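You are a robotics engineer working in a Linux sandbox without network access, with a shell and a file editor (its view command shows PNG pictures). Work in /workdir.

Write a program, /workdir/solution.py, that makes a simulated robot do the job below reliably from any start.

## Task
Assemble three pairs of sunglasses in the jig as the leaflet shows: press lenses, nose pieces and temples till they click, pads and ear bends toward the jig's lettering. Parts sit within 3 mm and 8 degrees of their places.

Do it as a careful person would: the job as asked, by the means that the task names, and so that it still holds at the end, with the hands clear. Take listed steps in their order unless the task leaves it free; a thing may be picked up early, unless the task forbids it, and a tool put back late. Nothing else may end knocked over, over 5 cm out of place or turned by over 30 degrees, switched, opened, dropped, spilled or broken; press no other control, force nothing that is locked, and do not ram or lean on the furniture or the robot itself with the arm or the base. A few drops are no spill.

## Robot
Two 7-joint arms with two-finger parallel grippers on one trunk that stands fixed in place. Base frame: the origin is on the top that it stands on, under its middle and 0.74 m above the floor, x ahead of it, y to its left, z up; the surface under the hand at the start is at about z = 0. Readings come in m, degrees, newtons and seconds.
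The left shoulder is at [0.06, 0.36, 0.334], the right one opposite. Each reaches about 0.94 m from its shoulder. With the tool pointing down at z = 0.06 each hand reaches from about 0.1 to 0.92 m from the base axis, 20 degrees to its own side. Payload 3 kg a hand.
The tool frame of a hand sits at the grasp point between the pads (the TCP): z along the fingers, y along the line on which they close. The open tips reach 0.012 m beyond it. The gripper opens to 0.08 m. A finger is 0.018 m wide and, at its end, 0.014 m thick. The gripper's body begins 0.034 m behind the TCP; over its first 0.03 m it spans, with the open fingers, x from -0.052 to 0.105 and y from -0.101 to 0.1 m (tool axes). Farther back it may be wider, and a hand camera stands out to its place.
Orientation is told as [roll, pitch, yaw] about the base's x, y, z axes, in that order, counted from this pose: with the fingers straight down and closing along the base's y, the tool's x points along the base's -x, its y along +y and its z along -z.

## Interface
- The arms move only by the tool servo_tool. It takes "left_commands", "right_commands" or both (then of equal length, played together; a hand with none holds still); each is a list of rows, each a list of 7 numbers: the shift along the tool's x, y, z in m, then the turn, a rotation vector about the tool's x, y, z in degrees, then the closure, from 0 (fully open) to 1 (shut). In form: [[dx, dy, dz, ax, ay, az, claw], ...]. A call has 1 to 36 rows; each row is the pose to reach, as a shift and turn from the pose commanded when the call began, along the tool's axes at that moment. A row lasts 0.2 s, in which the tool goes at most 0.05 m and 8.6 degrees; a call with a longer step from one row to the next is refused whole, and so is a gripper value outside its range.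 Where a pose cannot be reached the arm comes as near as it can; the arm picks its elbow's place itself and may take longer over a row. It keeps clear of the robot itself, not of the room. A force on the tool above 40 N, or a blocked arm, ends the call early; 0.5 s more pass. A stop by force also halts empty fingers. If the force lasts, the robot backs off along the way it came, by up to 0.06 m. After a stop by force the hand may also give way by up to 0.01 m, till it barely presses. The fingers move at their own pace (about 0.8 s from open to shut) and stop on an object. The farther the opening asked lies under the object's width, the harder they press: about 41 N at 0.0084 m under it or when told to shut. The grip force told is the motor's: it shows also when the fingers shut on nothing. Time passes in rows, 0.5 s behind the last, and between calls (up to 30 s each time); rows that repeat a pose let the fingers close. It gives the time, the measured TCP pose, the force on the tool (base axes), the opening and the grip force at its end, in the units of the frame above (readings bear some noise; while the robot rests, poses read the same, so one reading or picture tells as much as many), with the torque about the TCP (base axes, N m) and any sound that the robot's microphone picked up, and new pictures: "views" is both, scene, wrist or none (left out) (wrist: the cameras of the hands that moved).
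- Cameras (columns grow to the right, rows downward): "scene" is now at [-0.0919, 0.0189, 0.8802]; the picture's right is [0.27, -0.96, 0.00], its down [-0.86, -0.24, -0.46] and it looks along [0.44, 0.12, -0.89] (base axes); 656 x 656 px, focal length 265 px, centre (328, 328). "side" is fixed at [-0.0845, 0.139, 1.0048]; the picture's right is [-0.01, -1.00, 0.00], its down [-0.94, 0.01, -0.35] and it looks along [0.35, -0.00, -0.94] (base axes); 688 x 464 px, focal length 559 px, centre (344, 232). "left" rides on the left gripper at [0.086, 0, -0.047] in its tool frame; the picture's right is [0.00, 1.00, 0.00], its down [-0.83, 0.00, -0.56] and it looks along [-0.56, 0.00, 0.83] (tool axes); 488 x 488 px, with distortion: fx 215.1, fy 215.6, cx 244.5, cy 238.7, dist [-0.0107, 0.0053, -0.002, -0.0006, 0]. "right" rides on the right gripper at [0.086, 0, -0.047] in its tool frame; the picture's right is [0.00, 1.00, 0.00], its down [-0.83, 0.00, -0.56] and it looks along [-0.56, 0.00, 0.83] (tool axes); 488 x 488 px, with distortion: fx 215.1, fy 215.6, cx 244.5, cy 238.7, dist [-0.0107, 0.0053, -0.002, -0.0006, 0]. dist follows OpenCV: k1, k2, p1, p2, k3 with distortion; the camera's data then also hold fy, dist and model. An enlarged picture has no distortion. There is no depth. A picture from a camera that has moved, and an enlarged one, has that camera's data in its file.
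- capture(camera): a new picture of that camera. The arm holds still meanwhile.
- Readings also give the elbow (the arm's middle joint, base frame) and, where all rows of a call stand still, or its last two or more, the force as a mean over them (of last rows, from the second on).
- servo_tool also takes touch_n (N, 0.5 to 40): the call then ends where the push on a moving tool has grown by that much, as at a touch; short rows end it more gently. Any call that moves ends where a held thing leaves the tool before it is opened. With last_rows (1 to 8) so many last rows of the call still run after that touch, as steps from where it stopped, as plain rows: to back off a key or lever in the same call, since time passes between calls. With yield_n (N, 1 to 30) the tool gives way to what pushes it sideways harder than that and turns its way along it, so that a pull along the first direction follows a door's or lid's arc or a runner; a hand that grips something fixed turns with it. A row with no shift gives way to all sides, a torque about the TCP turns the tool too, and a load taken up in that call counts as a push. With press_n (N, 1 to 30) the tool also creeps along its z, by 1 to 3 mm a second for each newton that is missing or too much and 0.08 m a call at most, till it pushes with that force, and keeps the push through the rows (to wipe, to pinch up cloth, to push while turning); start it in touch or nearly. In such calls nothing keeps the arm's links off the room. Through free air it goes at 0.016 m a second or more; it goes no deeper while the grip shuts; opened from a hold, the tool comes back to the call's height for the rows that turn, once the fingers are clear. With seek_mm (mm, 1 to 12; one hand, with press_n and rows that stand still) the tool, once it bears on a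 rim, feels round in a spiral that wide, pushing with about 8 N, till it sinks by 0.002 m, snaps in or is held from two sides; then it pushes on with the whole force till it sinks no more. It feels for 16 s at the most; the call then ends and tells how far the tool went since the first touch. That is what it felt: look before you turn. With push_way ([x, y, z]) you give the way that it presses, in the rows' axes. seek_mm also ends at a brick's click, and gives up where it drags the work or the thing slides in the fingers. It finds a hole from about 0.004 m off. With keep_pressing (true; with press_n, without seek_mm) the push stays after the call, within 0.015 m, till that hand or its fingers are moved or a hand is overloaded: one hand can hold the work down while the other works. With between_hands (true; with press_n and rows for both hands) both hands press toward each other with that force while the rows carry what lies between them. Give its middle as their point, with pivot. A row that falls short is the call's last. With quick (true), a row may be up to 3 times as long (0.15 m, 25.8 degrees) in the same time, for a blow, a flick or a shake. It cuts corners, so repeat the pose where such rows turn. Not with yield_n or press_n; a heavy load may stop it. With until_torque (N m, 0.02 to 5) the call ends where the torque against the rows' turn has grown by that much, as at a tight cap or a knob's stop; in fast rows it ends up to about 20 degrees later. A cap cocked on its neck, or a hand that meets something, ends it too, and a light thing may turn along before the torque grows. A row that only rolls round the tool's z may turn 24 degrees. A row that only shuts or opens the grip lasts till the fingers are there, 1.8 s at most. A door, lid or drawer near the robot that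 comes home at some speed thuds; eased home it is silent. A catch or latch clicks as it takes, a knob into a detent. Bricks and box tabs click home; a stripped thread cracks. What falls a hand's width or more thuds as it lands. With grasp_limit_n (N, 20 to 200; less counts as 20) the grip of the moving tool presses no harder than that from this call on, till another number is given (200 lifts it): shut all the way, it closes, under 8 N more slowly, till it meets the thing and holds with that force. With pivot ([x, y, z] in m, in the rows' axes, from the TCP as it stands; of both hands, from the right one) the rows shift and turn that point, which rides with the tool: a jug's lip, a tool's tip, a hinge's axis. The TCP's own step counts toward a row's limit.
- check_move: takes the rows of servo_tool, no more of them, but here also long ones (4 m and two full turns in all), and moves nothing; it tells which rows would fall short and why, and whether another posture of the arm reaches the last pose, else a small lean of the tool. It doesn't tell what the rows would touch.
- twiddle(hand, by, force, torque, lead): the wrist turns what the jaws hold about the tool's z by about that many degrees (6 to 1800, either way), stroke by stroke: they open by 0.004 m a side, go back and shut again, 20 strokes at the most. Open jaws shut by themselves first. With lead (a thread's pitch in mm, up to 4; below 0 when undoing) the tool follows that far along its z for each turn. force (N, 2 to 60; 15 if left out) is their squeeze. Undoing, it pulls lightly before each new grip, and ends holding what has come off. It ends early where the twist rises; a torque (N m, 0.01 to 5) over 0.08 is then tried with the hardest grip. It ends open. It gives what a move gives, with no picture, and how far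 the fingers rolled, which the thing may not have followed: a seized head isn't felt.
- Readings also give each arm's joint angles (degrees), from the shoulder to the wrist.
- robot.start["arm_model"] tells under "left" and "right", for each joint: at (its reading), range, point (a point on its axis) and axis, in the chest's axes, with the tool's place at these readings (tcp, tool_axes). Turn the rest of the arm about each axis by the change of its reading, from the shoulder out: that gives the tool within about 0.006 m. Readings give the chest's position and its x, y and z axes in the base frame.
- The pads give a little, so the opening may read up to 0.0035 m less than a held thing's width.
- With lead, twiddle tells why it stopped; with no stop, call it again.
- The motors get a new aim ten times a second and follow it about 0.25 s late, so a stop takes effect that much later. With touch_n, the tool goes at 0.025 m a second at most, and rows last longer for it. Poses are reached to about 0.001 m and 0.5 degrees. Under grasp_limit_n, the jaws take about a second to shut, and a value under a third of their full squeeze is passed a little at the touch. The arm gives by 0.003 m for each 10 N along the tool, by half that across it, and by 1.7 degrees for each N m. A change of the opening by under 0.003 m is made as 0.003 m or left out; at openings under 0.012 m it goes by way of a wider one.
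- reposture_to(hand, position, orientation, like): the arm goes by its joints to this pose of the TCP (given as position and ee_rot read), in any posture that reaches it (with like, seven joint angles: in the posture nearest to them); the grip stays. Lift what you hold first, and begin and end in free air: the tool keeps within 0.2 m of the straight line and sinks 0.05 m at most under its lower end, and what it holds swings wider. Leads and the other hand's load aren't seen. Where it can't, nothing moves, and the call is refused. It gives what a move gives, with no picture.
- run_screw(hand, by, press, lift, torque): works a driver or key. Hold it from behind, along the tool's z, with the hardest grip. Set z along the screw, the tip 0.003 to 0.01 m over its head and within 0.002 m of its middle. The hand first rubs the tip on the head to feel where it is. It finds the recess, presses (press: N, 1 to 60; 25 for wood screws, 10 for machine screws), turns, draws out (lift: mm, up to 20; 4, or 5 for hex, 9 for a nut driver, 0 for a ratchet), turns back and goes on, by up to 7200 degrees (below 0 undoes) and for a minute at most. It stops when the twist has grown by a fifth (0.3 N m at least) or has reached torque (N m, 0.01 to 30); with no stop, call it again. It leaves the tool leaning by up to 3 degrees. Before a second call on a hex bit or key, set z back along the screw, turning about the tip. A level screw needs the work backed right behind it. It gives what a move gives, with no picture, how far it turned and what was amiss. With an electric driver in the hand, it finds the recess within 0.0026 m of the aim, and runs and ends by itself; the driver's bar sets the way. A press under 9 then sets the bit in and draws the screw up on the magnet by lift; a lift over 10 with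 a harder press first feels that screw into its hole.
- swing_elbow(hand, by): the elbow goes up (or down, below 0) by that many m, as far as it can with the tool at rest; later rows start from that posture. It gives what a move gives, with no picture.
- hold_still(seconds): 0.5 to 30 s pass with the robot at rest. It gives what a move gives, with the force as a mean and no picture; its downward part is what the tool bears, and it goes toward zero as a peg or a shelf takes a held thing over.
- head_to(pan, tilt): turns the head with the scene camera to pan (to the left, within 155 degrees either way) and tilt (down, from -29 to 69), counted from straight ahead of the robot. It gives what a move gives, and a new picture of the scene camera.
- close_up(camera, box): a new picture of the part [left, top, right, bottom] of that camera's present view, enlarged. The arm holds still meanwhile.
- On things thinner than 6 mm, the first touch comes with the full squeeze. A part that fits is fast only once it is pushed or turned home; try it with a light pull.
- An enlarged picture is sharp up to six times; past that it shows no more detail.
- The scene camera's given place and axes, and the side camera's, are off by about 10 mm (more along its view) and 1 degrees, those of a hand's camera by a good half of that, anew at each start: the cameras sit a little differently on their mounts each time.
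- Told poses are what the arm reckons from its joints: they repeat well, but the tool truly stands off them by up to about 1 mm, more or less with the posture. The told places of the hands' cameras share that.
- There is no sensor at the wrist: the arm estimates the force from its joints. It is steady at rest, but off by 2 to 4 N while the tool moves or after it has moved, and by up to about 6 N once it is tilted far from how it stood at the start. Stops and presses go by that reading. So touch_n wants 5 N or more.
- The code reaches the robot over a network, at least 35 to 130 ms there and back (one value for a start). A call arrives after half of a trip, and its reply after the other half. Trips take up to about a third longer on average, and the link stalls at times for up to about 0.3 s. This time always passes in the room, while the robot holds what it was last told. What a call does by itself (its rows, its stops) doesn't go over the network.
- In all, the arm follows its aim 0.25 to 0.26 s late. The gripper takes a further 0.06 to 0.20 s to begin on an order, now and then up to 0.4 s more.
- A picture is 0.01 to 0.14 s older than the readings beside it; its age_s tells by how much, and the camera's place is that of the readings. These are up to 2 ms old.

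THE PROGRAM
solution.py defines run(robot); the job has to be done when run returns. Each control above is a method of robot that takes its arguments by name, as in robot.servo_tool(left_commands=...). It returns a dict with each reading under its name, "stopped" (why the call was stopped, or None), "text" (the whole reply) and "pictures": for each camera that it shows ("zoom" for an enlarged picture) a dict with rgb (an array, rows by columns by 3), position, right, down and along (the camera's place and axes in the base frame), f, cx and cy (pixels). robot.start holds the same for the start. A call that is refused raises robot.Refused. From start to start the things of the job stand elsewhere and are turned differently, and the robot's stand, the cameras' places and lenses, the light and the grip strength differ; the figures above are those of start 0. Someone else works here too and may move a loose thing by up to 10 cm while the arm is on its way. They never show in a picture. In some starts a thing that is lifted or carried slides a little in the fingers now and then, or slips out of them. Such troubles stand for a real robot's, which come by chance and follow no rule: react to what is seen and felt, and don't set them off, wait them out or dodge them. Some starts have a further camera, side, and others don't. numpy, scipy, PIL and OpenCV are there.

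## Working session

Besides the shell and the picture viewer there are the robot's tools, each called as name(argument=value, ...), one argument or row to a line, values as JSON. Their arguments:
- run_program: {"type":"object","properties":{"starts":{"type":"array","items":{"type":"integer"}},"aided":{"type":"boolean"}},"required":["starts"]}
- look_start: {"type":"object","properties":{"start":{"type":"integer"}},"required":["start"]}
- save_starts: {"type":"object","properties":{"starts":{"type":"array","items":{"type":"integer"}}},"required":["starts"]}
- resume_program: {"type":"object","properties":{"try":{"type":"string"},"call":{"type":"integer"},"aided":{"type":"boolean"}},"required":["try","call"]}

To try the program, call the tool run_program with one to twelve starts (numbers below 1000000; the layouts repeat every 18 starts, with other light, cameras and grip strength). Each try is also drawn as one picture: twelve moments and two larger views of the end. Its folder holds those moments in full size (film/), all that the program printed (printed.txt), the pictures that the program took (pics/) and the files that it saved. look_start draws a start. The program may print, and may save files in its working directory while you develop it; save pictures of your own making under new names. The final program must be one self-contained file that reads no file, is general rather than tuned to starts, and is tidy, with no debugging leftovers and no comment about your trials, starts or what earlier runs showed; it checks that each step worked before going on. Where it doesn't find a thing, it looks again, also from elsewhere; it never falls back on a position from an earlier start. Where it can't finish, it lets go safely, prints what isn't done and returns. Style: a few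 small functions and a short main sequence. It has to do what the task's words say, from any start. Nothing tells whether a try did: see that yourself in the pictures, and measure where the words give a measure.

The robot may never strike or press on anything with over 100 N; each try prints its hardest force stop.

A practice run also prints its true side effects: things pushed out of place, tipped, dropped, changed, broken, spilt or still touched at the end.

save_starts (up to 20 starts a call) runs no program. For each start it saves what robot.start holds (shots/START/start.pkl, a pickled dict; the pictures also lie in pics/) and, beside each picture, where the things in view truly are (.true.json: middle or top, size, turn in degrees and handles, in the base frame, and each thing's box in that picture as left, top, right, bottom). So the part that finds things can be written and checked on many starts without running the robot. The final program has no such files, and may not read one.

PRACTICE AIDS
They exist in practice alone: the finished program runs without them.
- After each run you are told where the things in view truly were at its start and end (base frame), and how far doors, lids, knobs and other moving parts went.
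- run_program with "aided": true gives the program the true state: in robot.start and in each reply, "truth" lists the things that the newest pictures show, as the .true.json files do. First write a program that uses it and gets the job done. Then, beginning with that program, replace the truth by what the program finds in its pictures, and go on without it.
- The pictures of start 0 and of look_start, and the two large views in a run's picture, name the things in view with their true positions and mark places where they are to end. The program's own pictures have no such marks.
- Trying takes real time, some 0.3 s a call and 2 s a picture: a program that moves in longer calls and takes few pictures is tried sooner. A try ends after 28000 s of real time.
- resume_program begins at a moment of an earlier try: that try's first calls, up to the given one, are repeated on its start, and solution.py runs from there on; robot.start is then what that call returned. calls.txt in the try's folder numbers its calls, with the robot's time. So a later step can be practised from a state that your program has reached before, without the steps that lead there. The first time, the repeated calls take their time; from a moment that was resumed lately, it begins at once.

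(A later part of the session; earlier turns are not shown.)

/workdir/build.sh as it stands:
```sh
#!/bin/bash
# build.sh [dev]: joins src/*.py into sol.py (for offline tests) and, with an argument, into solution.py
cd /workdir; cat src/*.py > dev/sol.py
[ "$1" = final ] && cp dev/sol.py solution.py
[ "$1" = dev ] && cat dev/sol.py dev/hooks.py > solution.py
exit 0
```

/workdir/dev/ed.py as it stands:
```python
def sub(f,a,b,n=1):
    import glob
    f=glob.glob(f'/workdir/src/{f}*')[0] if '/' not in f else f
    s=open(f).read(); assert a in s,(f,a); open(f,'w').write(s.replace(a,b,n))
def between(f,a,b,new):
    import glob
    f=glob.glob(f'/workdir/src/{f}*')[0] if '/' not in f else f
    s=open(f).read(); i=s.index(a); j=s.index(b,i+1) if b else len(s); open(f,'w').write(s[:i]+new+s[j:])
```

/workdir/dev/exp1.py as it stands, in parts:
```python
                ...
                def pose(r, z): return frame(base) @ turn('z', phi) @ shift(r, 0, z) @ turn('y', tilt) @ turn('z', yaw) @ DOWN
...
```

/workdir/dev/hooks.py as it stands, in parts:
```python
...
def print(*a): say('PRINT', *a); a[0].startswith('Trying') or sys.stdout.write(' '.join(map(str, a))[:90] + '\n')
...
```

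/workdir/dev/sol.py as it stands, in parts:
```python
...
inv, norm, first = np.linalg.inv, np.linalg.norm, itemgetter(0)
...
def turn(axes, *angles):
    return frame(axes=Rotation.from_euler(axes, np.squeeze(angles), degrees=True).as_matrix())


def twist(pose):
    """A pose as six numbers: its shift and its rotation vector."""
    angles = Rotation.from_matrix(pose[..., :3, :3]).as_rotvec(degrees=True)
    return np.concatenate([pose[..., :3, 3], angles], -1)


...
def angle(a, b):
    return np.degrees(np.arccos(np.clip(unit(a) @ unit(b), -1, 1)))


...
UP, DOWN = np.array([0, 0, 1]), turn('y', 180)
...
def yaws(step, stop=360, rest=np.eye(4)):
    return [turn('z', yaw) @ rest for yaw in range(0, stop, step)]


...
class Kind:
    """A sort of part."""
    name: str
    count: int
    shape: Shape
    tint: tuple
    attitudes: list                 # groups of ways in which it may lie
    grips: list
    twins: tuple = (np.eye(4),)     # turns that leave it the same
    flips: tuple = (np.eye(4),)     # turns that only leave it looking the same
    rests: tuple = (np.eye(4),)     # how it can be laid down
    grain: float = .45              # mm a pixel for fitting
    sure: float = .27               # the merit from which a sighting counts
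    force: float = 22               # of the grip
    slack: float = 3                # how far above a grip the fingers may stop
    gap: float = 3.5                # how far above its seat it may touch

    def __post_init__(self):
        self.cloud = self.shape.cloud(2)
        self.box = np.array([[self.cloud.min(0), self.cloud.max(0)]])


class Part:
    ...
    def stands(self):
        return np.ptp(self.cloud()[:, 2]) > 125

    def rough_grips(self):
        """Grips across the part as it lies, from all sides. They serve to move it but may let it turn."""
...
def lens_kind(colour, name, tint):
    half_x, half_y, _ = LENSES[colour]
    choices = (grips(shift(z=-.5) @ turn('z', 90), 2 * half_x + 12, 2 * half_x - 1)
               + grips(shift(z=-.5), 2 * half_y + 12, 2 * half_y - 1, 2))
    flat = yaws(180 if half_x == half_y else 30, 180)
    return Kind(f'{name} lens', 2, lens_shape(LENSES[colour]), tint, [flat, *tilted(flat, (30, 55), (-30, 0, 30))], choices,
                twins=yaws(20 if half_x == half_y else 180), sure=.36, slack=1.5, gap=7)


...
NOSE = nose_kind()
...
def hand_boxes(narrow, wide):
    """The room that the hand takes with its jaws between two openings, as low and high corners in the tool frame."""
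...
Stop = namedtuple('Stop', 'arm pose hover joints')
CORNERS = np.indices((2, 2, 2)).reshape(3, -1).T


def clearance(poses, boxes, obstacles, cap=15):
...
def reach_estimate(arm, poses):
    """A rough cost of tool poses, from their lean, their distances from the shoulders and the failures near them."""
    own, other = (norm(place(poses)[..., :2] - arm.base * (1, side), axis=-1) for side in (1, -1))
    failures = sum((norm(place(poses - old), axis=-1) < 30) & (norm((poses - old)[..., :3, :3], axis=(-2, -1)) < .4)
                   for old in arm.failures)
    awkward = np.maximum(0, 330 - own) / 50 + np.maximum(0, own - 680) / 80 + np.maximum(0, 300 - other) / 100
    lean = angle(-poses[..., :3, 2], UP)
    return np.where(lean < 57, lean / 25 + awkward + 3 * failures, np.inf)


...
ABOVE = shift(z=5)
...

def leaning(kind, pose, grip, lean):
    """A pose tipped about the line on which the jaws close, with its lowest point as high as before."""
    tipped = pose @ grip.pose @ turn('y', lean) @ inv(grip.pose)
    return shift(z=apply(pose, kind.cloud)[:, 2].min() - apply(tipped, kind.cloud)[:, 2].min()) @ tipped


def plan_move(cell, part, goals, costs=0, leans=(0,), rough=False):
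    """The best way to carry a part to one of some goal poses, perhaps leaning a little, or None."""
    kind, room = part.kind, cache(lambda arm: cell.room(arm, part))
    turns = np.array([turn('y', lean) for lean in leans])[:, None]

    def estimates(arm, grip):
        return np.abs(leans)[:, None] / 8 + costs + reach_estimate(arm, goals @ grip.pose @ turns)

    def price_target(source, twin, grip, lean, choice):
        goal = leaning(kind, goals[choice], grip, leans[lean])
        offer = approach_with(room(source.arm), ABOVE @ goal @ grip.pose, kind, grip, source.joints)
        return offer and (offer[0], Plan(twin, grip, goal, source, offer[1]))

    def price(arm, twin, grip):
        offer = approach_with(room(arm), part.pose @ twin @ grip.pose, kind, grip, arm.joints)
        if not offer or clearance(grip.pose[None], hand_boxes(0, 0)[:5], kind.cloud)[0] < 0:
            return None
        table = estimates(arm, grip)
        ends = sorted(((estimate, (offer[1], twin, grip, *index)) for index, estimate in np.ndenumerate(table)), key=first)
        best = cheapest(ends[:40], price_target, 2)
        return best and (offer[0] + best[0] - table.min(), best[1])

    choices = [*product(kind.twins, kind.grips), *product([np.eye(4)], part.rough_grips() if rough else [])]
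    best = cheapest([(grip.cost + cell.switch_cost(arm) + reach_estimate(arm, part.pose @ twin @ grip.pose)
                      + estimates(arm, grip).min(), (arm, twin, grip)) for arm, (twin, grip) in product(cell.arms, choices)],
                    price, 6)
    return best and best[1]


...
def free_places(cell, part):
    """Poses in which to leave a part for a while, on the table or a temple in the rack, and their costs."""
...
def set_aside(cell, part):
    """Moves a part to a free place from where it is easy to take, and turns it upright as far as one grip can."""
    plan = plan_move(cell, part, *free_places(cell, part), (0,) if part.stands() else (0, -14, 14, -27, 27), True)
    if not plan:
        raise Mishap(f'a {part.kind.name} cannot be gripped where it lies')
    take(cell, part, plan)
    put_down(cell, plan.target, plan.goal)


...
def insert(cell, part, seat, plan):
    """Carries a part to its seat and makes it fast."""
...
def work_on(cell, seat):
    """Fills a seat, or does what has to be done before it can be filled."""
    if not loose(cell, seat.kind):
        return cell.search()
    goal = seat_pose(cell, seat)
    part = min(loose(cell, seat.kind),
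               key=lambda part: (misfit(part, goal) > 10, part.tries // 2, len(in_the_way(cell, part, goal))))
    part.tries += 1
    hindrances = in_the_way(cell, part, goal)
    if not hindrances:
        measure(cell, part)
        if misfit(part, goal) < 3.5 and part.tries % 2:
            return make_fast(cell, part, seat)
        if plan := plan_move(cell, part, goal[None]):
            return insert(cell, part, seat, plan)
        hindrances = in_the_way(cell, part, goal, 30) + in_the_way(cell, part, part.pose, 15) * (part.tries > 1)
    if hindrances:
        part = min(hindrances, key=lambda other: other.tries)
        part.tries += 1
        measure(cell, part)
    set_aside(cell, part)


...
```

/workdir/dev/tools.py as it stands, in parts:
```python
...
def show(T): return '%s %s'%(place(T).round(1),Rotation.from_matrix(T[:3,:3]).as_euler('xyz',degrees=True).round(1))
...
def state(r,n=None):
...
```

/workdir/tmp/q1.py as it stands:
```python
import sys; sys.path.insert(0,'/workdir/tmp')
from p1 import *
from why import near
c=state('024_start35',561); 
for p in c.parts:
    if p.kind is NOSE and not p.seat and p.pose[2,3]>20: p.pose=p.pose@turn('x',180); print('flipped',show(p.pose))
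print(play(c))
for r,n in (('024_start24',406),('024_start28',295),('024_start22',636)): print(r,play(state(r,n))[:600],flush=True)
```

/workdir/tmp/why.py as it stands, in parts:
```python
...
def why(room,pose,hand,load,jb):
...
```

View /workdir/tmp/a.png

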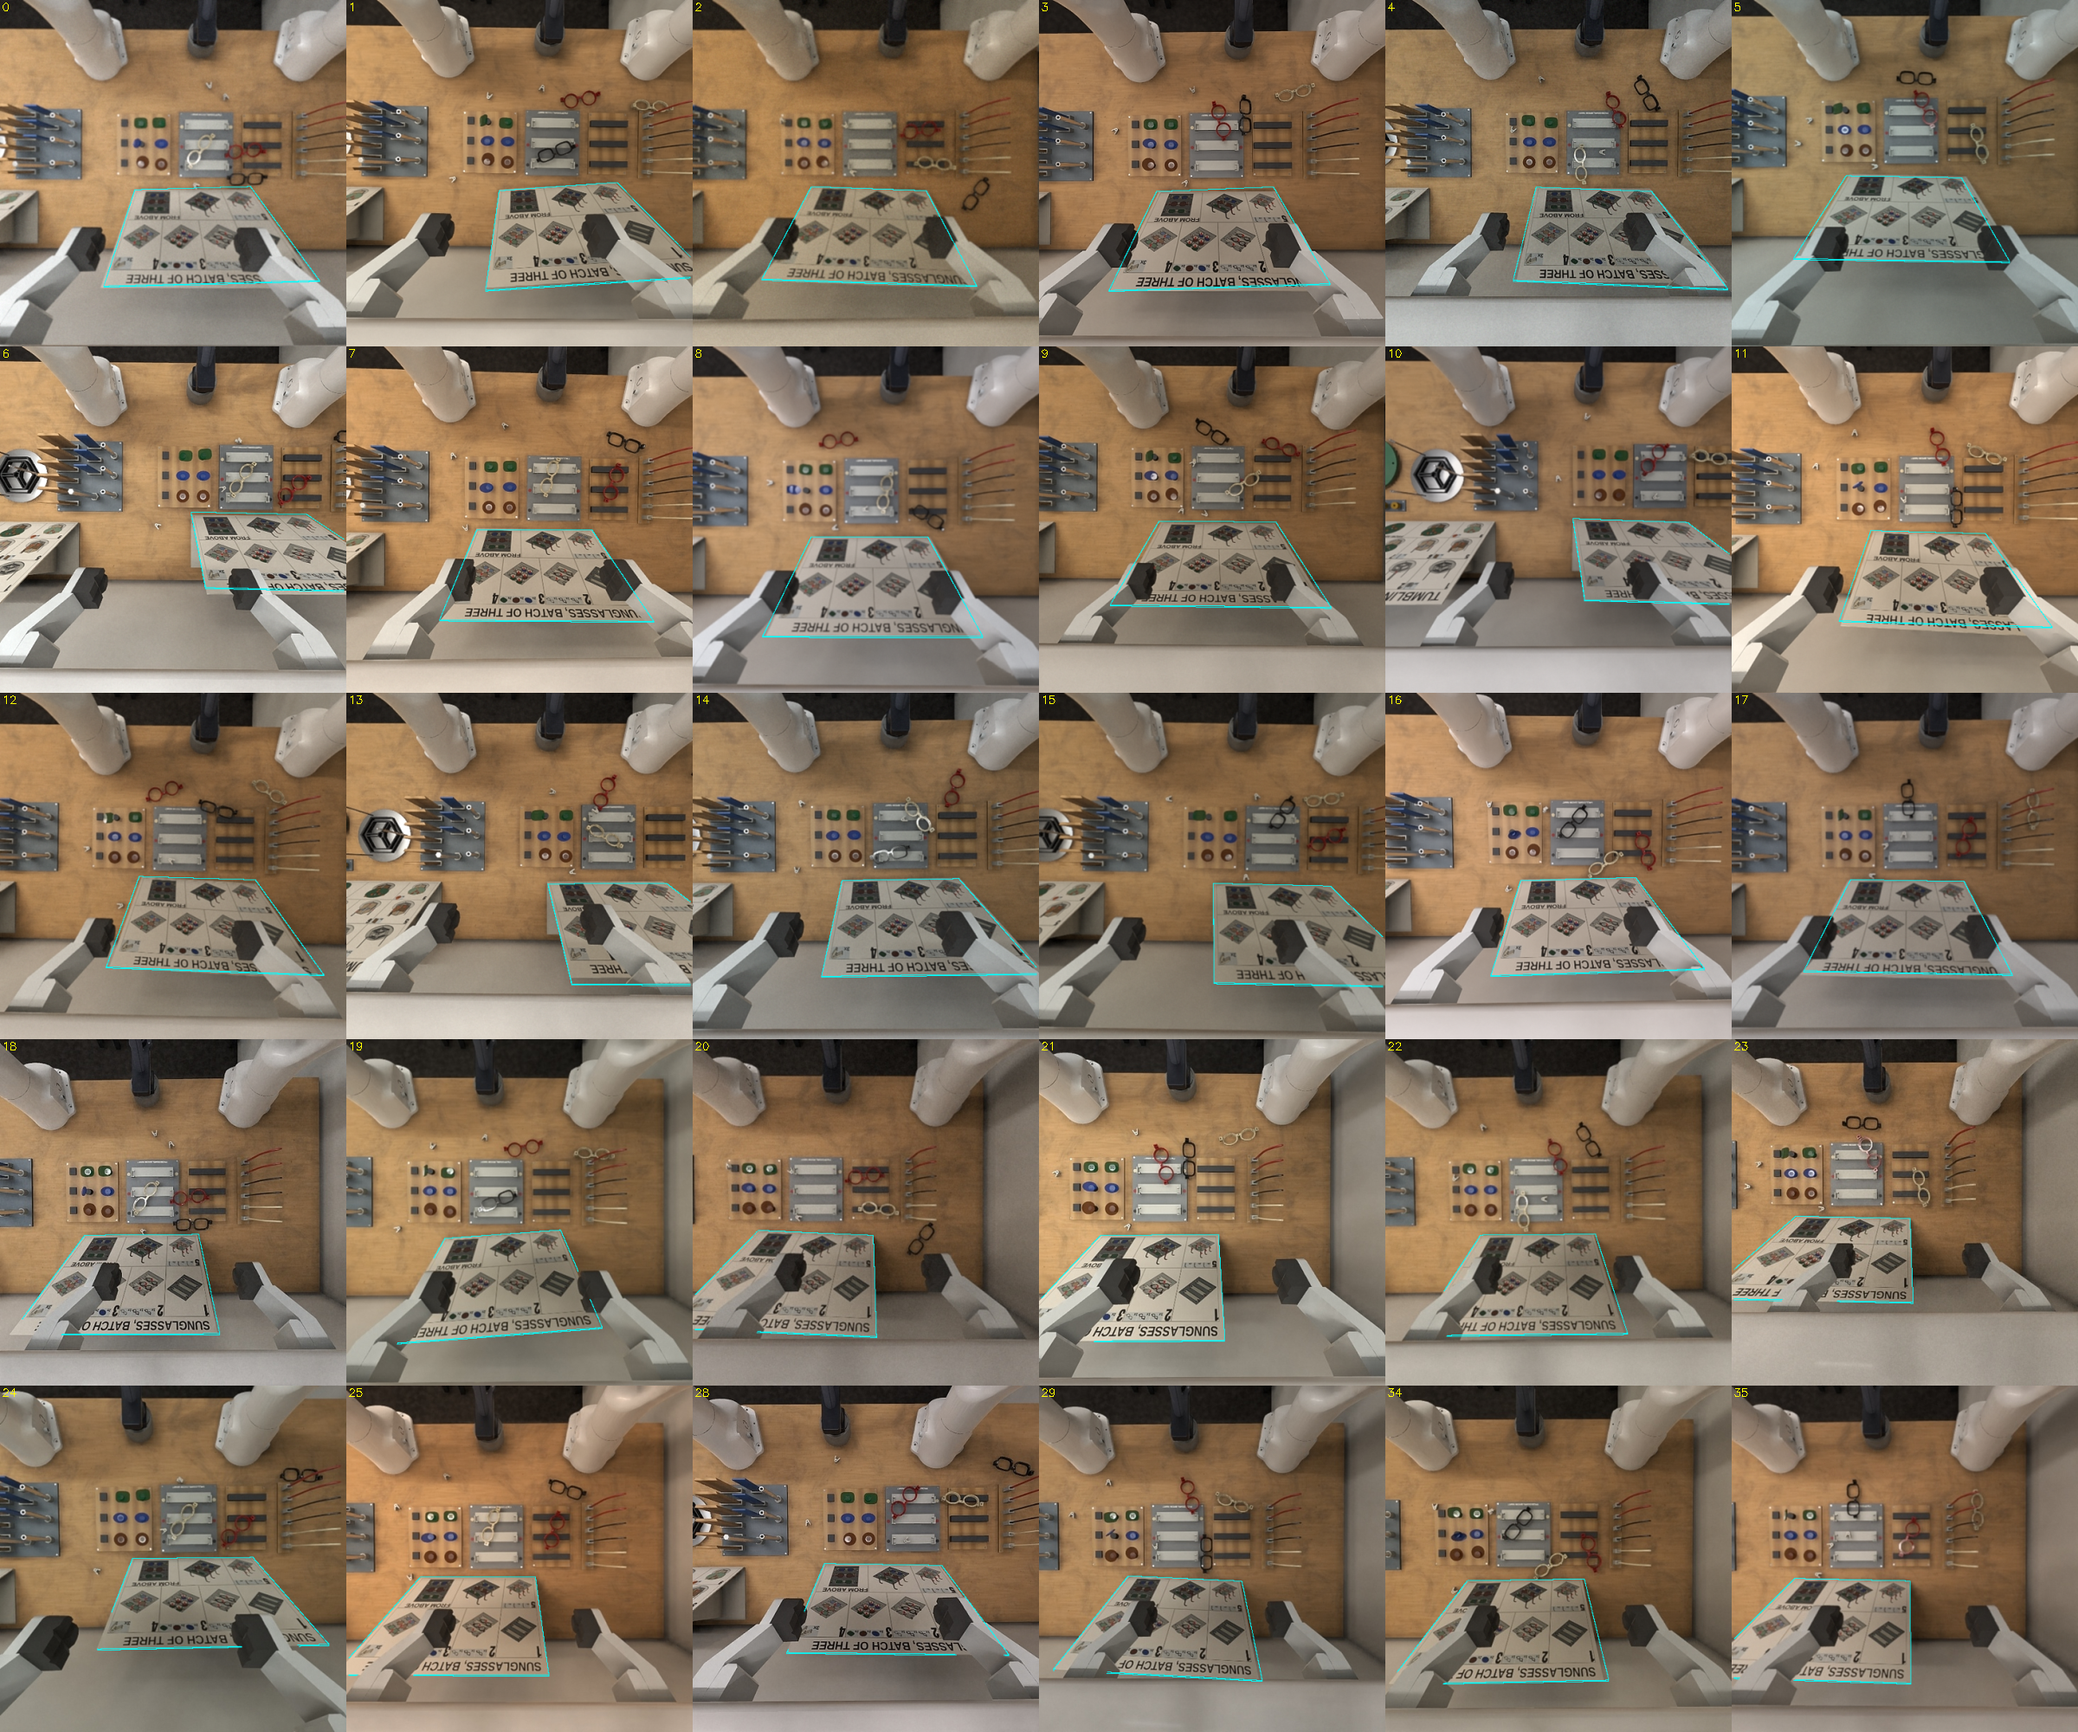

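```bash
cd /workdir && export OMP_NUM_THREADS=1 && python - <<'E'
import sys; sys.path.insert(0,'dev')
from ed import *
sub('60',"""    lean = angle(-poses[..., :3, 2], UP)
    return np.where(lean < 57, lean / 25 + awkward + 3 * failures, np.inf)
""","""    lean, lowest = angle(-poses[..., :3, 2], UP), (poses[..., 2, :3] @ PALM.T).min(-1) + poses[..., 2, 3]
    return np.where((lean < 57) & (lowest > -2), lean / 25 + awkward + 3 * failures, np.inf)
""")
sub('60',"""CORNERS = np.indices((2, 2, 2)).reshape(3, -1).T
""","""CORNERS = np.indices((2, 2, 2)).reshape(3, -1).T
PALM = np.vstack([low + CORNERS[1::2] * (high - low) for low, high in hand_boxes(0, 0)[:5]])
""")
sub('80','''def leaning(kind, pose, grip, lean):
    """A pose tipped about the line on which the jaws close, with its lowest point as high as before."""
    tipped = pose @ grip.pose @ turn('y', lean) @ inv(grip.pose)
''','''def leaning(kind, pose, grip, lean):
    """A pose tipped by a turn of the hand, with its lowest point as high as before."""
    tipped = pose @ grip.pose @ lean @ inv(grip.pose)
''')
sub('80','''def plan_move(cell, part, goals, costs=0, leans=(0,), rough=False):''','''def plan_move(cell, part, goals, costs, leans, rough=False):''')
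sub('80',"""    turns = np.array([turn('y', lean) for lean in leans])[:, None]

    def estimates(arm, grip):
        return np.abs(leans)[:, None] / 8 + costs + reach_estimate(arm, goals @ grip.pose @ turns)
""","""    costs = costs + norm(twist(leans), axis=1)[:, None] / 8

    def estimates(arm, grip):
        return costs + reach_estimate(arm, goals @ (grip.pose @ leans)[:, None])
""")
sub('80',"""(0,) if part.stands() else (0, -14, 14, -27, 27), True)""","""turns('y', [0] if part.stands() else [0, -14, 14, -27, 27]), True)""")
sub('80',"plan_move(cell, part, goal[None]):","plan_move(cell, part, goal[None], 0, turns('x', part.kind.leans)):")
sub('10','''def twist(pose):''','''def turns(axis, angles):
    return np.array([turn(axis, angle) for angle in angles])


def twist(pose):''')
sub('40',"""    grain: float = .45 ""","""    leans: tuple = (0,)             # how far from level it may come to its seat
    grain: float = .45 """)
sub('40',"twins=yaws(20 if half_x == half_y else 180), sure","twins=yaws(20 if half_x == half_y else 180), leans=(0, -6, 6), sure")
sub('40',"return [turn('z', yaw) @ rest for yaw in range(0, stop, step)]","return list(turns('z', range(0, stop, step)) @ rest)")
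E
./build.sh; cat tmp/p1.py
```

```text
import sys; sys.path.insert(0,'/workdir/dev')
from tools import *
def lean(T): return angle(-T[:3,2],UP)
def fake_take(cell,part,plan):
    global o
    a=plan.source.arm; cell.arm=a
    for b in cell.arms: b.joints,b.pose=b.parked,b.parking
    a.joints=plan.source.joints; a.pose=plan.source.hover; a.held,a.grip,a.width=part,plan.grip,plan.grip.width
    t=time.time(); R=find_route(cell.room(a),plan.target.joints); a.held=None
    a.joints=plan.target.joints; a.pose=a.aim=plan.target.hover; cell.last=part
    o+=' %s%s:%d/%d%s'%(part.kind.name.split()[-1][0],a.name[0].upper(),lean(plan.source.pose),lean(plan.target.pose),'f' if max(abs(plan.source.joints[4]),abs(plan.target.joints[4]))>100 else '')
    if plan.grip.cost>1.4: o+='c%.0f'%plan.grip.cost+'r'*plan.grip.rough
    if not R: o+='NOWAY'
    elif len(R)>4: o+='w%d'%len(R)
def fake_put(cell,stop,goal):
    global o; p=cell.last; k=p.kind; o+='(aside %d,%d up%d)'%(*place(inv(cell.jig)@goal)[:2],angle(goal[:3,2],UP)); p.pose=goal
    if not p.stands():
        rest=max(k.rests,key=lambda r:r[2,:3]@goal[2,:3]); T=level(goal@inv(rest),0)@rest; p.pose=shift(z=-apply(T,k.cloud)[:,2].min())@T
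def fake_insert(cell,part,seat,plan=None):
    if plan: fake_take(cell,part,plan)
    part.pose,part.seat=seat_pose(cell,seat),seat
sol.take=fake_take; sol.put_down=fake_put; sol.insert=sol.make_fast=fake_insert; sol.measure=lambda c,p:True; Cell.go=lambda s,x:None; sol.recover=lambda c,m:None
def pr(s):
    global o; o+=' ['+s[14:]+']'
sol.print=pr
def play(c):
    global o; o=''; t=time.time()
    for b in c.arms: b.width=30
    try:
        for seats in STEPS: do_step(c,seats)
    except Mishap as m: o+=' STOP %s'%m
    return '%.0fs'%(time.time()-t)+o
if __name__=='__main__':
  for r in sys.argv[1:]:
    r,_,n=r.partition(':'); ns=sorted(int(f.split('/')[-1][:-4]) for f in glob.glob(rundir(r)+'/s/*.pkl'))
    print(r,play(state(r,int(n) if n else ns[0]))[:700],flush=True)
```

```bash
cd /workdir && export OMP_NUM_THREADS=1 && time timeout 500 python tmp/q1.py
```

```text
flipped [373.6 -79.2  24.9] [-179.8    1.1   -0.7]
321s [a nose piece cannot be gripped where it lies.] [a nose piece cannot be gripped where it lies.] [a nose piece cannot be gripped where it lies.] pR:9/10c2 [a nose piece cannot be gripped where it lies.] [a nose piece cannot be gripped where it lies.] [a nose piece cannot be gripped where it lies.] [a nose piece cannot be gripped where it lies.] [a nose piece cannot be gripped where it lies.] [a nose piece cannot be gripped where it lies.] [a nose piece cannot be gripped where it lies.] [a nose piece cannot be gripped where it lies.] [a nose piece cannot be gripped where it lies.] STOP gave up on a nose piece
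024_start24 68s lL:6/0 lL:40/40 [a nose piece cannot be gripped where it lies.] [a nose piece cannot be gripped where it lies.] pR:6/0 pR:1/0c2 [a nose piece cannot be gripped where it lies.] [a nose piece cannot be gripped where it lies.] [a nose piece cannot be gripped where it lies.] [a nose piece cannot be gripped where it lies.] [a nose piece cannot be gripped where it lies.] [a nose piece cannot be gripped where it lies.] [a nose piece cannot be gripped where it lies.] [a nose piece cannot be gripped where it lies.] [a nose piece cannot be gripped where it lies.] [a nose piece cannot be gripped wher
024_start28 14s lR:33/30 lR:1/0 lR:3/0 lR:7/0 lR:2/0 pL:0/7c5r(aside -165,-334 up0) pR:0/0fw5 pL:20/20 pL:0/0 tL:27/30 tL:36/40 tL:17/20fw5 tL:17/20fw5 tL:7/10 tL:7/10
024_start22 1s tR:7/10 tR:7/10 tR:6/10 tR:2/0
real	6m45.802s
user	6m42.491s
sys	0m1.628s
```

```bash
cd /workdir && export OMP_NUM_THREADS=1 && cat > tmp/q2.py <<'E'
import sys; sys.path.insert(0,'/workdir/tmp')
from why import *
def diag(c,p):
    print(show(inv(c.jig)@p.pose))
    t=time.time(); G,C=free_places(c,p); L=turns('y',(0,-14,14,-27,27))
    for a in c.arms:
        room=c.room(a,p); ok=Counter(); n=0
        for g in p.rough_grips():
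            T=p.pose@g.pose; w=why(room,T,hand_boxes(g.width,g.opening),(NOSE.box,inv(g.pose)),a.joints); E=reach_estimate(a,G@(g.pose@L)[:,None])+C
            ok[w[:4].rstrip('0123456789.-')]+=1
            if w[:2]=='OK' and np.isfinite(E).any() and n<14:
                n+=1; i,j=np.unravel_index(E.argmin(),E.shape); goal=leaning(NOSE,G[j],g,L[i]); U=ABOVE@goal@g.pose
                print(a.name[0],w,show(inv(c.jig)@T@DOWN),'%.1f w%.1f'%(g.cost,g.width),E.reshape(5,4,-1).min((0,2)),i,show(inv(c.jig)@U@DOWN),why(room,U,hand_boxes(g.width,g.opening),(NOSE.box,inv(g.pose)),a.joints))
        print(ok)
c=state('024_start35',561)
p=[p for p in c.parts if p.kind is NOSE and not p.seat and p.pose[2,3]>20][0]; p.pose=p.pose@turn('x',180); diag(c,p)
c=state('024_start24',406)
for p in c.parts:
    if p.kind is NOSE and abs(p.pose[2,2])<.8: diag(c,p)
E
time python tmp/q2.py
```

```text
[ 9.   1.1 24.3] [-179.8    1.1   -0.8]
l OK1.4 [-7.   1.3 36.7] [ -0.   40.  179.8] 5.0 w19.2 [  inf 13.13   inf   inf] 3 [-172.9   27.9   29.9] [  0.2  14.1 135.7] OK0.9
l OK2.9 [-6.6  1.3 36.6] [  0.  -30.   -0.2] 4.8 w19.2 [  inf 12.74   inf   inf] 4 [-172.6   27.6   29.6] [ -0.2  -4.1 -44.3] OK0.5
l OK1.1 [-6.6  1.3 36.6] [ -0.   30.  179.8] 4.8 w19.2 [  inf 12.74   inf   inf] 3 [-172.6   27.6   29.6] [  0.2   4.1 135.7] OK0.6
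l OK1.1 [-6.1  1.3 36.7] [  0.  -20.   -0.2] 4.5 w19.2 [  inf 12.81   inf   inf] 4 [-172.2   27.3   29.5] [ -0.2   5.9 -44.3] OK0.4
l OK0.9 [-6.1  1.3 36.7] [  0.   20.  179.8] 4.5 w19.2 [  inf 12.81   inf   inf] 3 [-172.2   27.3   29.5] [  0.2  -5.9 135.7] OK0.6
l OK0.6 [-5.6  1.3 36.3] [  0.  -10.   -0.2] 4.3 w19.2 [  inf 12.69   inf   inf] 2 [-171.8   26.9   25.9] [ -0.2   2.9 -44.3] OK0.4
l OK0.6 [-5.6  1.3 36.3] [  0.   10.  179.8] 4.3 w19.2 [  inf 12.69   inf   inf] 1 [-171.8   26.9   25.9] [  0.2  -2.9 135.7] OK0.6
l OK0.3 [-5.1  1.3 35.5] [-0.  -0.  -0.2] 4.0 w19.2 [  inf 12.62   inf   inf] 0 [-171.5   26.5   20.7] [ -0.2  -1.1 -44.3] OK0.4
l OK0.4 [-5.1  1.3 35.5] [  0.   -0.  179.8] 4.0 w19.2 [  inf 12.62   inf   inf] 0 [-171.5   26.5   20.7] [  0.2   1.1 135.7] OK0.5
l OK0.4 [-4.6  1.3 36.3] [ 0.  10.  -0.2] 4.3 w19.2 [  inf 12.78   inf   inf] 1 [-171.1   26.2   21.3] [ -0.2  -5.1 -44.3] OK0.5
l OK0.6 [-4.6  1.3 36.3] [  0.  -10.  179.8] 4.3 w19.2 [  inf 12.78   inf   inf] 2 [-171.1   26.2   21.3] [  0.2   5.1 135.7] OK0.6
l OK0.5 [-4.1  1.3 36.7] [-0.  20.  -0.2] 4.5 w19.2 [  inf 12.77   inf   inf] 1 [-170.7   25.8   21.8] [ -0.2   4.9 -44.3] OK0.4
l OK0.7 [-4.1  1.3 36.7] [  0.  -20.  179.8] 4.5 w19.2 [  inf 12.77   inf   inf] 2 [-170.7   25.8   21.8] [  0.2  -4.9 135.7] OK0.6
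l OK0.5 [-3.6  1.3 36.6] [ 0.  30.  -0.2] 4.8 w19.2 [  inf 12.65   inf   inf] 3 [-170.4   25.5   21. ] [ -0.2   1.9 -44.3] OK0.4
Counter({'OK': 559, 'snug': 89})
r OK1.8 [-7.   1.3 36.7] [ -0.   40.  179.8] 5.0 w19.2 [  inf 13.13   inf   inf] 3 [-172.9   27.9   29.9] [  0.2  14.1 135.7] OK0.8
r OK1.7 [-6.6  1.3 36.6] [  0.  -30.   -0.2] 4.8 w19.2 [  inf 12.74   inf   inf] 4 [-172.6   27.6   29.6] [ -0.2  -4.1 -44.3] OK2.7
r OK1.5 [-6.6  1.3 36.6] [ -0.   30.  179.8] 4.8 w19.2 [  inf 12.74   inf   inf] 3 [-172.6   27.6   29.6] [  0.2   4.1 135.7] OK1.1
r OK1.8 [-6.1  1.3 36.7] [  0.  -20.   -0.2] 4.5 w19.2 [  inf 12.81   inf   inf] 4 [-172.2   27.3   29.5] [ -0.2   5.9 -44.3] OK1.5
r OK1.2 [-6.1  1.3 36.7] [  0.   20.  179.8] 4.5 w19.2 [  inf 12.81   inf   inf] 3 [-172.2   27.3   29.5] [  0.2  -5.9 135.7] OK1.4
r OK0.9 [-5.6  1.3 36.3] [  0.  -10.   -0.2] 4.3 w19.2 [  inf 12.69   inf   inf] 2 [-171.8   26.9   25.9] [ -0.2   2.9 -44.3] OK1.6
r OK0.8 [-5.6  1.3 36.3] [  0.   10.  179.8] 4.3 w19.2 [  inf 12.69   inf   inf] 1 [-171.8   26.9   25.9] [  0.2  -2.9 135.7] OK1.4
r OK0.3 [-5.1  1.3 35.5] [-0.  -0.  -0.2] 4.0 w19.2 [  inf 12.62   inf   inf] 0 [-171.5   26.5   20.7] [ -0.2  -1.1 -44.3] OK1.8
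r OK0.3 [-5.1  1.3 35.5] [  0.   -0.  179.8] 4.0 w19.2 [  inf 12.62   inf   inf] 0 [-171.5   26.5   20.7] [  0.2   1.1 135.7] OK1.1
r OK0.4 [-4.6  1.3 36.3] [ 0.  10.  -0.2] 4.3 w19.2 [  inf 12.78   inf   inf] 1 [-171.1   26.2   21.3] [ -0.2  -5.1 -44.3] OK2.6
r OK0.6 [-4.6  1.3 36.3] [  0.  -10.  179.8] 4.3 w19.2 [  inf 12.78   inf   inf] 2 [-171.1   26.2   21.3] [  0.2   5.1 135.7] OK1.0
r OK0.4 [-4.1  1.3 36.7] [-0.  20.  -0.2] 4.5 w19.2 [  inf 12.77   inf   inf] 1 [-170.7   25.8   21.8] [ -0.2   4.9 -44.3] OK1.5
r OK0.6 [-4.1  1.3 36.7] [  0.  -20.  179.8] 4.5 w19.2 [  inf 12.77   inf   inf] 2 [-170.7   25.8   21.8] [  0.2  -4.9 135.7] OK1.3
r OK0.4 [-3.6  1.3 36.6] [ 0.  30.  -0.2] 4.8 w19.2 [  inf 12.65   inf   inf] 3 [-170.4   25.5   21. ] [ -0.2   1.9 -44.3] OK1.6
Counter({'OK': 554, 'snug': 89, 'post': 5})
[-129.3  -24.9    6.1] [-89.8  18.3  66.4]
l OK3.7 [-133.3  -30.1   14.8] [ -0.  -20.    0.1] 4.7 w24.0 [ inf  inf  inf 8.33] 4 [-166.6 -138.4   21.5] [  0.6   6.5 -66.2] snug-7.8
l OK3.3 [-133.3  -30.1   14.8] [   0.    20.  -179.9] 4.7 w24.0 [ inf  inf  inf 8.33] 3 [-166.6 -138.4   21.5] [ -0.6  -6.5 113.8] snug-7.8
l OK3.1 [-132.8  -30.1   14.5] [ -0.  -10.    0.1] 4.4 w24.0 [ inf  inf  inf 8.21] 2 [-166.4 -138.8   20.3] [  0.6   3.5 -66.2] snug-8.0
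l OK2.5 [-132.8  -30.1   14.5] [   0.    10.  -179.9] 4.4 w24.0 [ inf  inf  inf 8.21] 1 [-166.4 -138.8   20.3] [ -0.6  -3.5 113.8] snug-8.0
l OK2.8 [-132.2  -30.1   13.7] [ 0.  -0.   0.1] 4.2 w24.0 [inf inf inf 8.1] 0 [-166.2 -139.3   18.1] [  0.6  -0.5 -66.3] snug-8.0
l OK2.1 [-132.2  -30.1   13.7] [   0.    -0.  -179.9] 4.2 w24.0 [inf inf inf 8.1] 0 [-166.2 -139.3   18.1] [ -0.6   0.5 113.7] snug-8.0
l OK3.3 [-131.7  -30.1   14.5] [ 0.  10.   0.1] 4.4 w24.0 [ inf  inf  inf 8.25] 1 [-166.  -139.8   20.1] [  0.6  -4.5 -66.3] snug-10.2
l OK2.7 [-131.7  -30.1   14.5] [   0.   -10.  -179.9] 4.4 w24.0 [ inf  inf  inf 8.25] 2 [-166.  -139.8   20.1] [ -0.6   4.5 113.7] snug-10.2
l OK4.3 [-131.2  -30.1   14.8] [-0.  20.   0.1] 4.7 w24.0 [ inf  inf  inf 8.29] 1 [-165.8 -140.3   20.6] [  0.6   5.5 -66.2] snug-7.8
l OK2.7 [-130.7  -30.1   14.8] [ 0.  30.   0.1] 4.9 w24.0 [ inf  inf  inf 8.17] 3 [-165.6 -140.7   21.5] [  0.6   2.5 -66.2] snug-8.0
l OK4.3 [-132.8  -30.3   14.8] [  0.  -20.   10.1] 5.1 w23.6 [ inf  inf  inf 8.32] 4 [-166.6 -138.9   21.5] [  0.5   6.4 -56.2] snug-2.6
l OK4.3 [-132.8  -30.3   14.8] [  -0.    20.  -169.9] 5.1 w23.6 [ inf  inf  inf 8.32] 3 [-166.6 -138.9   21.5] [ -0.5  -6.4 123.8] snug-2.6
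l OK2.7 [-131.8  -30.1   13.6] [-0.  -0.  10.1] 4.6 w23.6 [inf inf inf 8.1] 0 [-166.  -139.7   18. ] [  0.5  -0.6 -56.3] snug-3.0
l OK2.1 [-131.8  -30.1   13.6] [   0.    -0.  -169.9] 4.6 w23.6 [inf inf inf 8.1] 0 [-166.  -139.7   18. ] [ -0.5   0.6 123.7] snug-3.0
Counter({'snug': 363, 'OK': 27, 'post': 6})
r OK1.7 [-133.7  -30.1   14.8] [  -0.    30.  -179.9] 4.9 w24.0 [ inf  inf  inf 7.92] 3 [-162.3 -100.2   21.7] [ -0.6   3.5 -21.3] OK0.7
r OK1.3 [-133.3  -30.1   14.8] [   0.    20.  -179.9] 4.7 w24.0 [ inf  inf  inf 8.04] 3 [-165.   -97.7   21.5] [-0.6 -6.5 68.8] OK0.5
r OK0.9 [-132.8  -30.1   14.5] [ -0.  -10.    0.1] 4.4 w24.0 [ inf  inf  inf 7.92] 2 [-165.2  -98.2   20.3] [   0.6    3.5 -111.2] OK0.6
r OK0.9 [-132.8  -30.1   14.5] [   0.    10.  -179.9] 4.4 w24.0 [ inf  inf  inf 7.92] 1 [-165.2  -98.2   20.3] [-0.6 -3.5 68.8] OK0.4
r OK0.5 [-132.2  -30.1   13.7] [ 0.  -0.   0.1] 4.2 w24.0 [ inf  inf  inf 7.81] 0 [-165.4  -98.7   18.1] [   0.6   -0.5 -111.3] OK0.6
r OK0.6 [-132.2  -30.1   13.7] [   0.    -0.  -179.9] 4.2 w24.0 [ inf  inf  inf 7.81] 0 [-165.4  -98.7   18.1] [-0.6  0.5 68.7] OK0.4
r OK0.8 [-131.7  -30.1   14.5] [ 0.  10.   0.1] 4.4 w24.0 [ inf  inf  inf 7.96] 1 [-165.6  -99.1   20.1] [   0.6   -4.5 -111.3] OK0.6
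r OK0.9 [-131.7  -30.1   14.5] [   0.   -10.  -179.9] 4.4 w24.0 [ inf  inf  inf 7.96] 2 [-165.6  -99.1   20.1] [-0.6  4.5 68.7] OK0.3
r OK1.1 [-131.2  -30.1   14.8] [-0.  20.   0.1] 4.7 w24.0 [inf inf inf  8.] 1 [-165.8  -99.6   20.6] [   0.6    5.5 -111.2] OK0.7
r OK1.5 [-130.7  -30.1   14.8] [ 0.  30.   0.1] 4.9 w24.0 [ inf  inf  inf 7.88] 3 [-165.9 -100.1   21.5] [   0.6    2.5 -111.2] OK0.6
r OK1.8 [-133.3  -30.4   14.8] [   0.    30.  -169.9] 5.3 w23.6 [ inf  inf  inf 7.92] 3 [-165.3  -97.6   21.7] [-0.5  3.6 78.7] OK0.3
r OK2.8 [-132.8  -30.3   14.8] [  0.  -20.   10.1] 5.1 w23.6 [ inf  inf  inf 8.03] 4 [-165.4  -98.1   21.5] [   0.5    6.4 -101.2] OK0.6
r OK1.4 [-132.8  -30.3   14.8] [  -0.    20.  -169.9] 5.1 w23.6 [ inf  inf  inf 8.03] 3 [-165.4  -98.1   21.5] [-0.5 -6.4 78.8] OK0.4
r OK0.5 [-131.8  -30.1   13.6] [-0.  -0.  10.1] 4.6 w23.6 [ inf  inf  inf 7.81] 0 [-165.6  -99.1   18. ] [   0.5   -0.6 -101.3] OK0.6
Counter({'snug': 363, 'OK': 28, 'post': 5})
real	0m43.380s
user	0m43.229s
sys	0m0.116s
```

```bash
cd /workdir && export OMP_NUM_THREADS=1 && cat > tmp/q2.py <<'E'
import sys; sys.path.insert(0,'/workdir/tmp')
from why import *
def diag(c,p):
    print(show(inv(c.jig)@p.pose))
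    t=time.time(); G,C=free_places(c,p); L=turns('y',(0,-14,14,-27,27))
    R=p.rough_grips()
    for a in c.arms[1:]:
        room=c.room(a,p); ok=Counter(); n=0
        for g in R:
            T=p.pose@g.pose; E=reach_estimate(a,G@(g.pose@L)[:,None])+C
            E[:,np.abs(G[:,2,:3]@p.pose[2,:3])>.7]=np.inf
            if np.isfinite(E).any() and n<14:
                w=why(room,T,hand_boxes(g.width,g.opening),(NOSE.box,inv(g.pose)),a.joints)
                n+=1; i,j=np.unravel_index(E.argmin(),E.shape); goal=leaning(NOSE,G[j],g,L[i]); U=ABOVE@goal@g.pose
                print(a.name[0],w,show(inv(c.jig)@T@DOWN),'%.1f w%.1f'%(g.cost,g.width),E.reshape(5,4,-1).min((0,2)),i,show(inv(c.jig)@U@DOWN),why(room,U,hand_boxes(g.width,g.opening),(NOSE.box,inv(g.pose)),a.joints))
    t=time.time(); plan=plan_move(c,p,G,C,L,True); print(plan and show(plan.goal),time.time()-t)
c=state('024_start35',561)
p=[p for p in c.parts if p.kind is NOSE and not p.seat and p.pose[2,3]>20][0]; p.pose=p.pose@turn('x',180); diag(c,p)
c=state('024_start24',406)
for p in c.parts:
    if p.kind is NOSE and abs(p.pose[2,2])<.8: diag(c,p)
E
time python tmp/q2.py
```

```text
[ 9.   1.1 24.3] [-179.8    1.1   -0.8]
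r snug-9.0 [ 2.9  2.9 36.7] [  0.  -40.   59.8] 5.0 w23.0 [ inf  inf 7.59  inf] 3 [-157.5   29.9   17.6] [-12.7  22.3  41.2] snug-0.9
r OK1.9 [ 3.2  3.2 36.7] [ -0.  -30.   59.8] 4.8 w23.0 [ inf  inf 7.96  inf] 3 [-157.5   29.8   17.2] [-13.9  32.1  38.6] snug-1.2
r snug-10.0 [ 2.9  2.9 34.7] [  0.  -40.   59.8] 4.3 w23.0 [ inf  inf 7.59  inf] 3 [-158.9   28.4   16.7] [-12.7  22.3  41.2] snug-1.8
r OK1.9 [ 3.2  3.2 34.7] [ -0.  -30.   59.8] 4.1 w23.0 [ inf  inf 7.96  inf] 3 [-158.9   28.3   16.3] [-13.9  32.1  38.6] snug-2.1
r snug-7.8 [ 3.3  2.9 36.3] [  0.  -40.   69.8] 5.4 w22.5 [ inf  inf 7.49  inf] 3 [-157.6   29.4   17.6] [-1.9 22.8 45.4] OK0.6
r OK2.1 [ 3.3  2.9 36.3] [   0.    40.  -110.2] 5.4 w22.5 [ inf  inf 7.49  inf] 4 [-157.6   29.4   17.6] [   1.9  -22.8 -134.6] OK0.9
r OK1.7 [ 3.5  3.3 36.3] [  0.  -30.   69.8] 5.1 w22.5 [ inf  inf 7.89  inf] 3 [-157.6   29.3   17.2] [-2.  32.8 45. ] OK1.1
r snug-9.2 [ 3.3  2.9 34.3] [  0.  -40.   69.8] 4.7 w22.5 [ inf  inf 7.49  inf] 3 [-158.9   27.9   16.7] [-1.9 22.8 45.4] OK0.7
r OK2.2 [ 3.3  2.9 34.3] [   0.    40.  -110.2] 4.7 w22.5 [ inf  inf 7.49  inf] 4 [-158.9   27.9   16.7] [   1.9  -22.8 -134.6] OK1.0
r OK1.7 [ 3.5  3.3 34.3] [  0.  -30.   69.8] 4.5 w22.5 [ inf  inf 7.89  inf] 3 [-159.    27.9   16.3] [-2.  32.8 45. ] OK1.1
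r snug-3.1 [ 3.6  2.8 37. ] [  0.  -40.   79.8] 5.7 w21.7 [ inf  inf 7.54  inf] 3 [-156.9   29.7   17.9] [ 9.  22.6 49.6] snug-1.9
r OK1.8 [ 3.6  2.8 37. ] [   0.    40.  -100.2] 5.7 w21.7 [ inf  inf 7.54  inf] 4 [-156.9   29.7   17.9] [  -9.   -22.6 -130.4] snug-1.9
r OK1.5 [ 3.6  3.2 36.9] [ -0.  -30.   79.8] 5.5 w21.7 [ inf  inf 7.92  inf] 3 [-157.    29.7   17.5] [ 9.8 32.5 51.5] snug-6.4
r snug-4.9 [ 3.6  2.8 35. ] [  0.  -40.   79.8] 5.0 w21.7 [ inf  inf 7.54  inf] 3 [-158.3   28.2   17. ] [ 9.  22.6 49.6] snug-2.1
None 25.234232187271118
[-129.3  -24.9    6.1] [-89.8  18.3  66.4]
r snug-25.7 [-129.9  -31.3   14.6] [  0.  -40.  150.1] 5.4 w23.0 [  inf 14.74   inf   inf] 3 [-171.2 -103.4   17.3] [  -6.8   23.1 -164.3] snug-14.0
r snug-11.4 [-129.9  -31.3   14.6] [ -0.   40.  -29.9] 5.4 w23.0 [  inf 14.74   inf   inf] 4 [-171.2 -103.4   17.3] [  6.8 -23.1  15.7] snug-14.0
r snug-9.8 [-130.3  -31.1   14.5] [ -0.  -30.  150.1] 5.1 w23.0 [  inf 15.13   inf   inf] 3 [-171.2 -103.4   16.9] [  -7.5   33.  -165.7] snug-34.9
r snug-5.4 [-132.9  -29.6   14.5] [ -0.  -30.  -29.9] 5.1 w23.0 [3.11  inf  inf  inf] 3 [-168.  -106.2   17. ] [  -7.4   32.5 -112.3] snug-4.6
r snug-4.2 [-133.3  -29.4   14.6] [  0.   40.  150.1] 5.4 w23.0 [2.72  inf  inf  inf] 4 [-168.  -106.3   17.4] [  6.8 -22.6  69. ] snug-2.5
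r snug-25.7 [-133.3  -29.4   14.6] [  0.  -40.  -29.9] 5.4 w23.0 [2.72  inf  inf  inf] 3 [-168.  -106.3   17.4] [  -6.8   22.6 -111. ] snug-2.5
r snug-27.7 [-129.9  -31.3   12.6] [  0.  -40.  150.1] 4.7 w23.0 [  inf 14.74   inf   inf] 3 [-170.   -98.9   16.4] [ -6.8  23.1 150.7] snug-7.3
r snug-12.7 [-129.9  -31.3   12.6] [ -0.   40.  -29.9] 4.7 w23.0 [  inf 14.74   inf   inf] 4 [-170.   -98.9   16.4] [  6.8 -23.1 -29.3] snug-7.3
r snug-11.3 [-130.3  -31.1   12.5] [ -0.  -30.  150.1] 4.5 w23.0 [  inf 15.13   inf   inf] 3 [-169.9  -98.9   16. ] [ -7.5  33.  149.3] snug-13.7
r snug-7.4 [-132.9  -29.6   12.5] [ -0.  -30.  -29.9] 4.5 w23.0 [3.11  inf  inf  inf] 3 [-167.4 -104.3   16.1] [  -7.4   32.5 -112.3] snug-4.0
r snug-5.1 [-133.3  -29.4   12.6] [  0.   40.  150.1] 4.7 w23.0 [2.72  inf  inf  inf] 4 [-167.4 -104.4   16.5] [  6.8 -22.6  69. ] snug-2.4
r snug-27.7 [-133.3  -29.4   12.6] [  0.  -40.  -29.9] 4.7 w23.0 [2.72  inf  inf  inf] 3 [-167.4 -104.4   16.5] [  -6.8   22.6 -111. ] snug-2.4
r snug-25.7 [-129.9  -31.    14.6] [  0.  -40.  160.1] 5.0 w22.7 [  inf 14.72   inf   inf] 3 [-171.3 -103.1   17.3] [   4.1   23.2 -160.1] snug-14.7
r snug-10.4 [-129.9  -31.    14.6] [ -0.   40.  -19.9] 5.0 w22.7 [  inf 14.72   inf   inf] 4 [-158.4 -102.2   17.3] [ -4.1 -23.2 154.9] snug-7.9
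None 4.334454536437988
real	0m32.095s
user	0m31.910s
sys	0m0.168s
```

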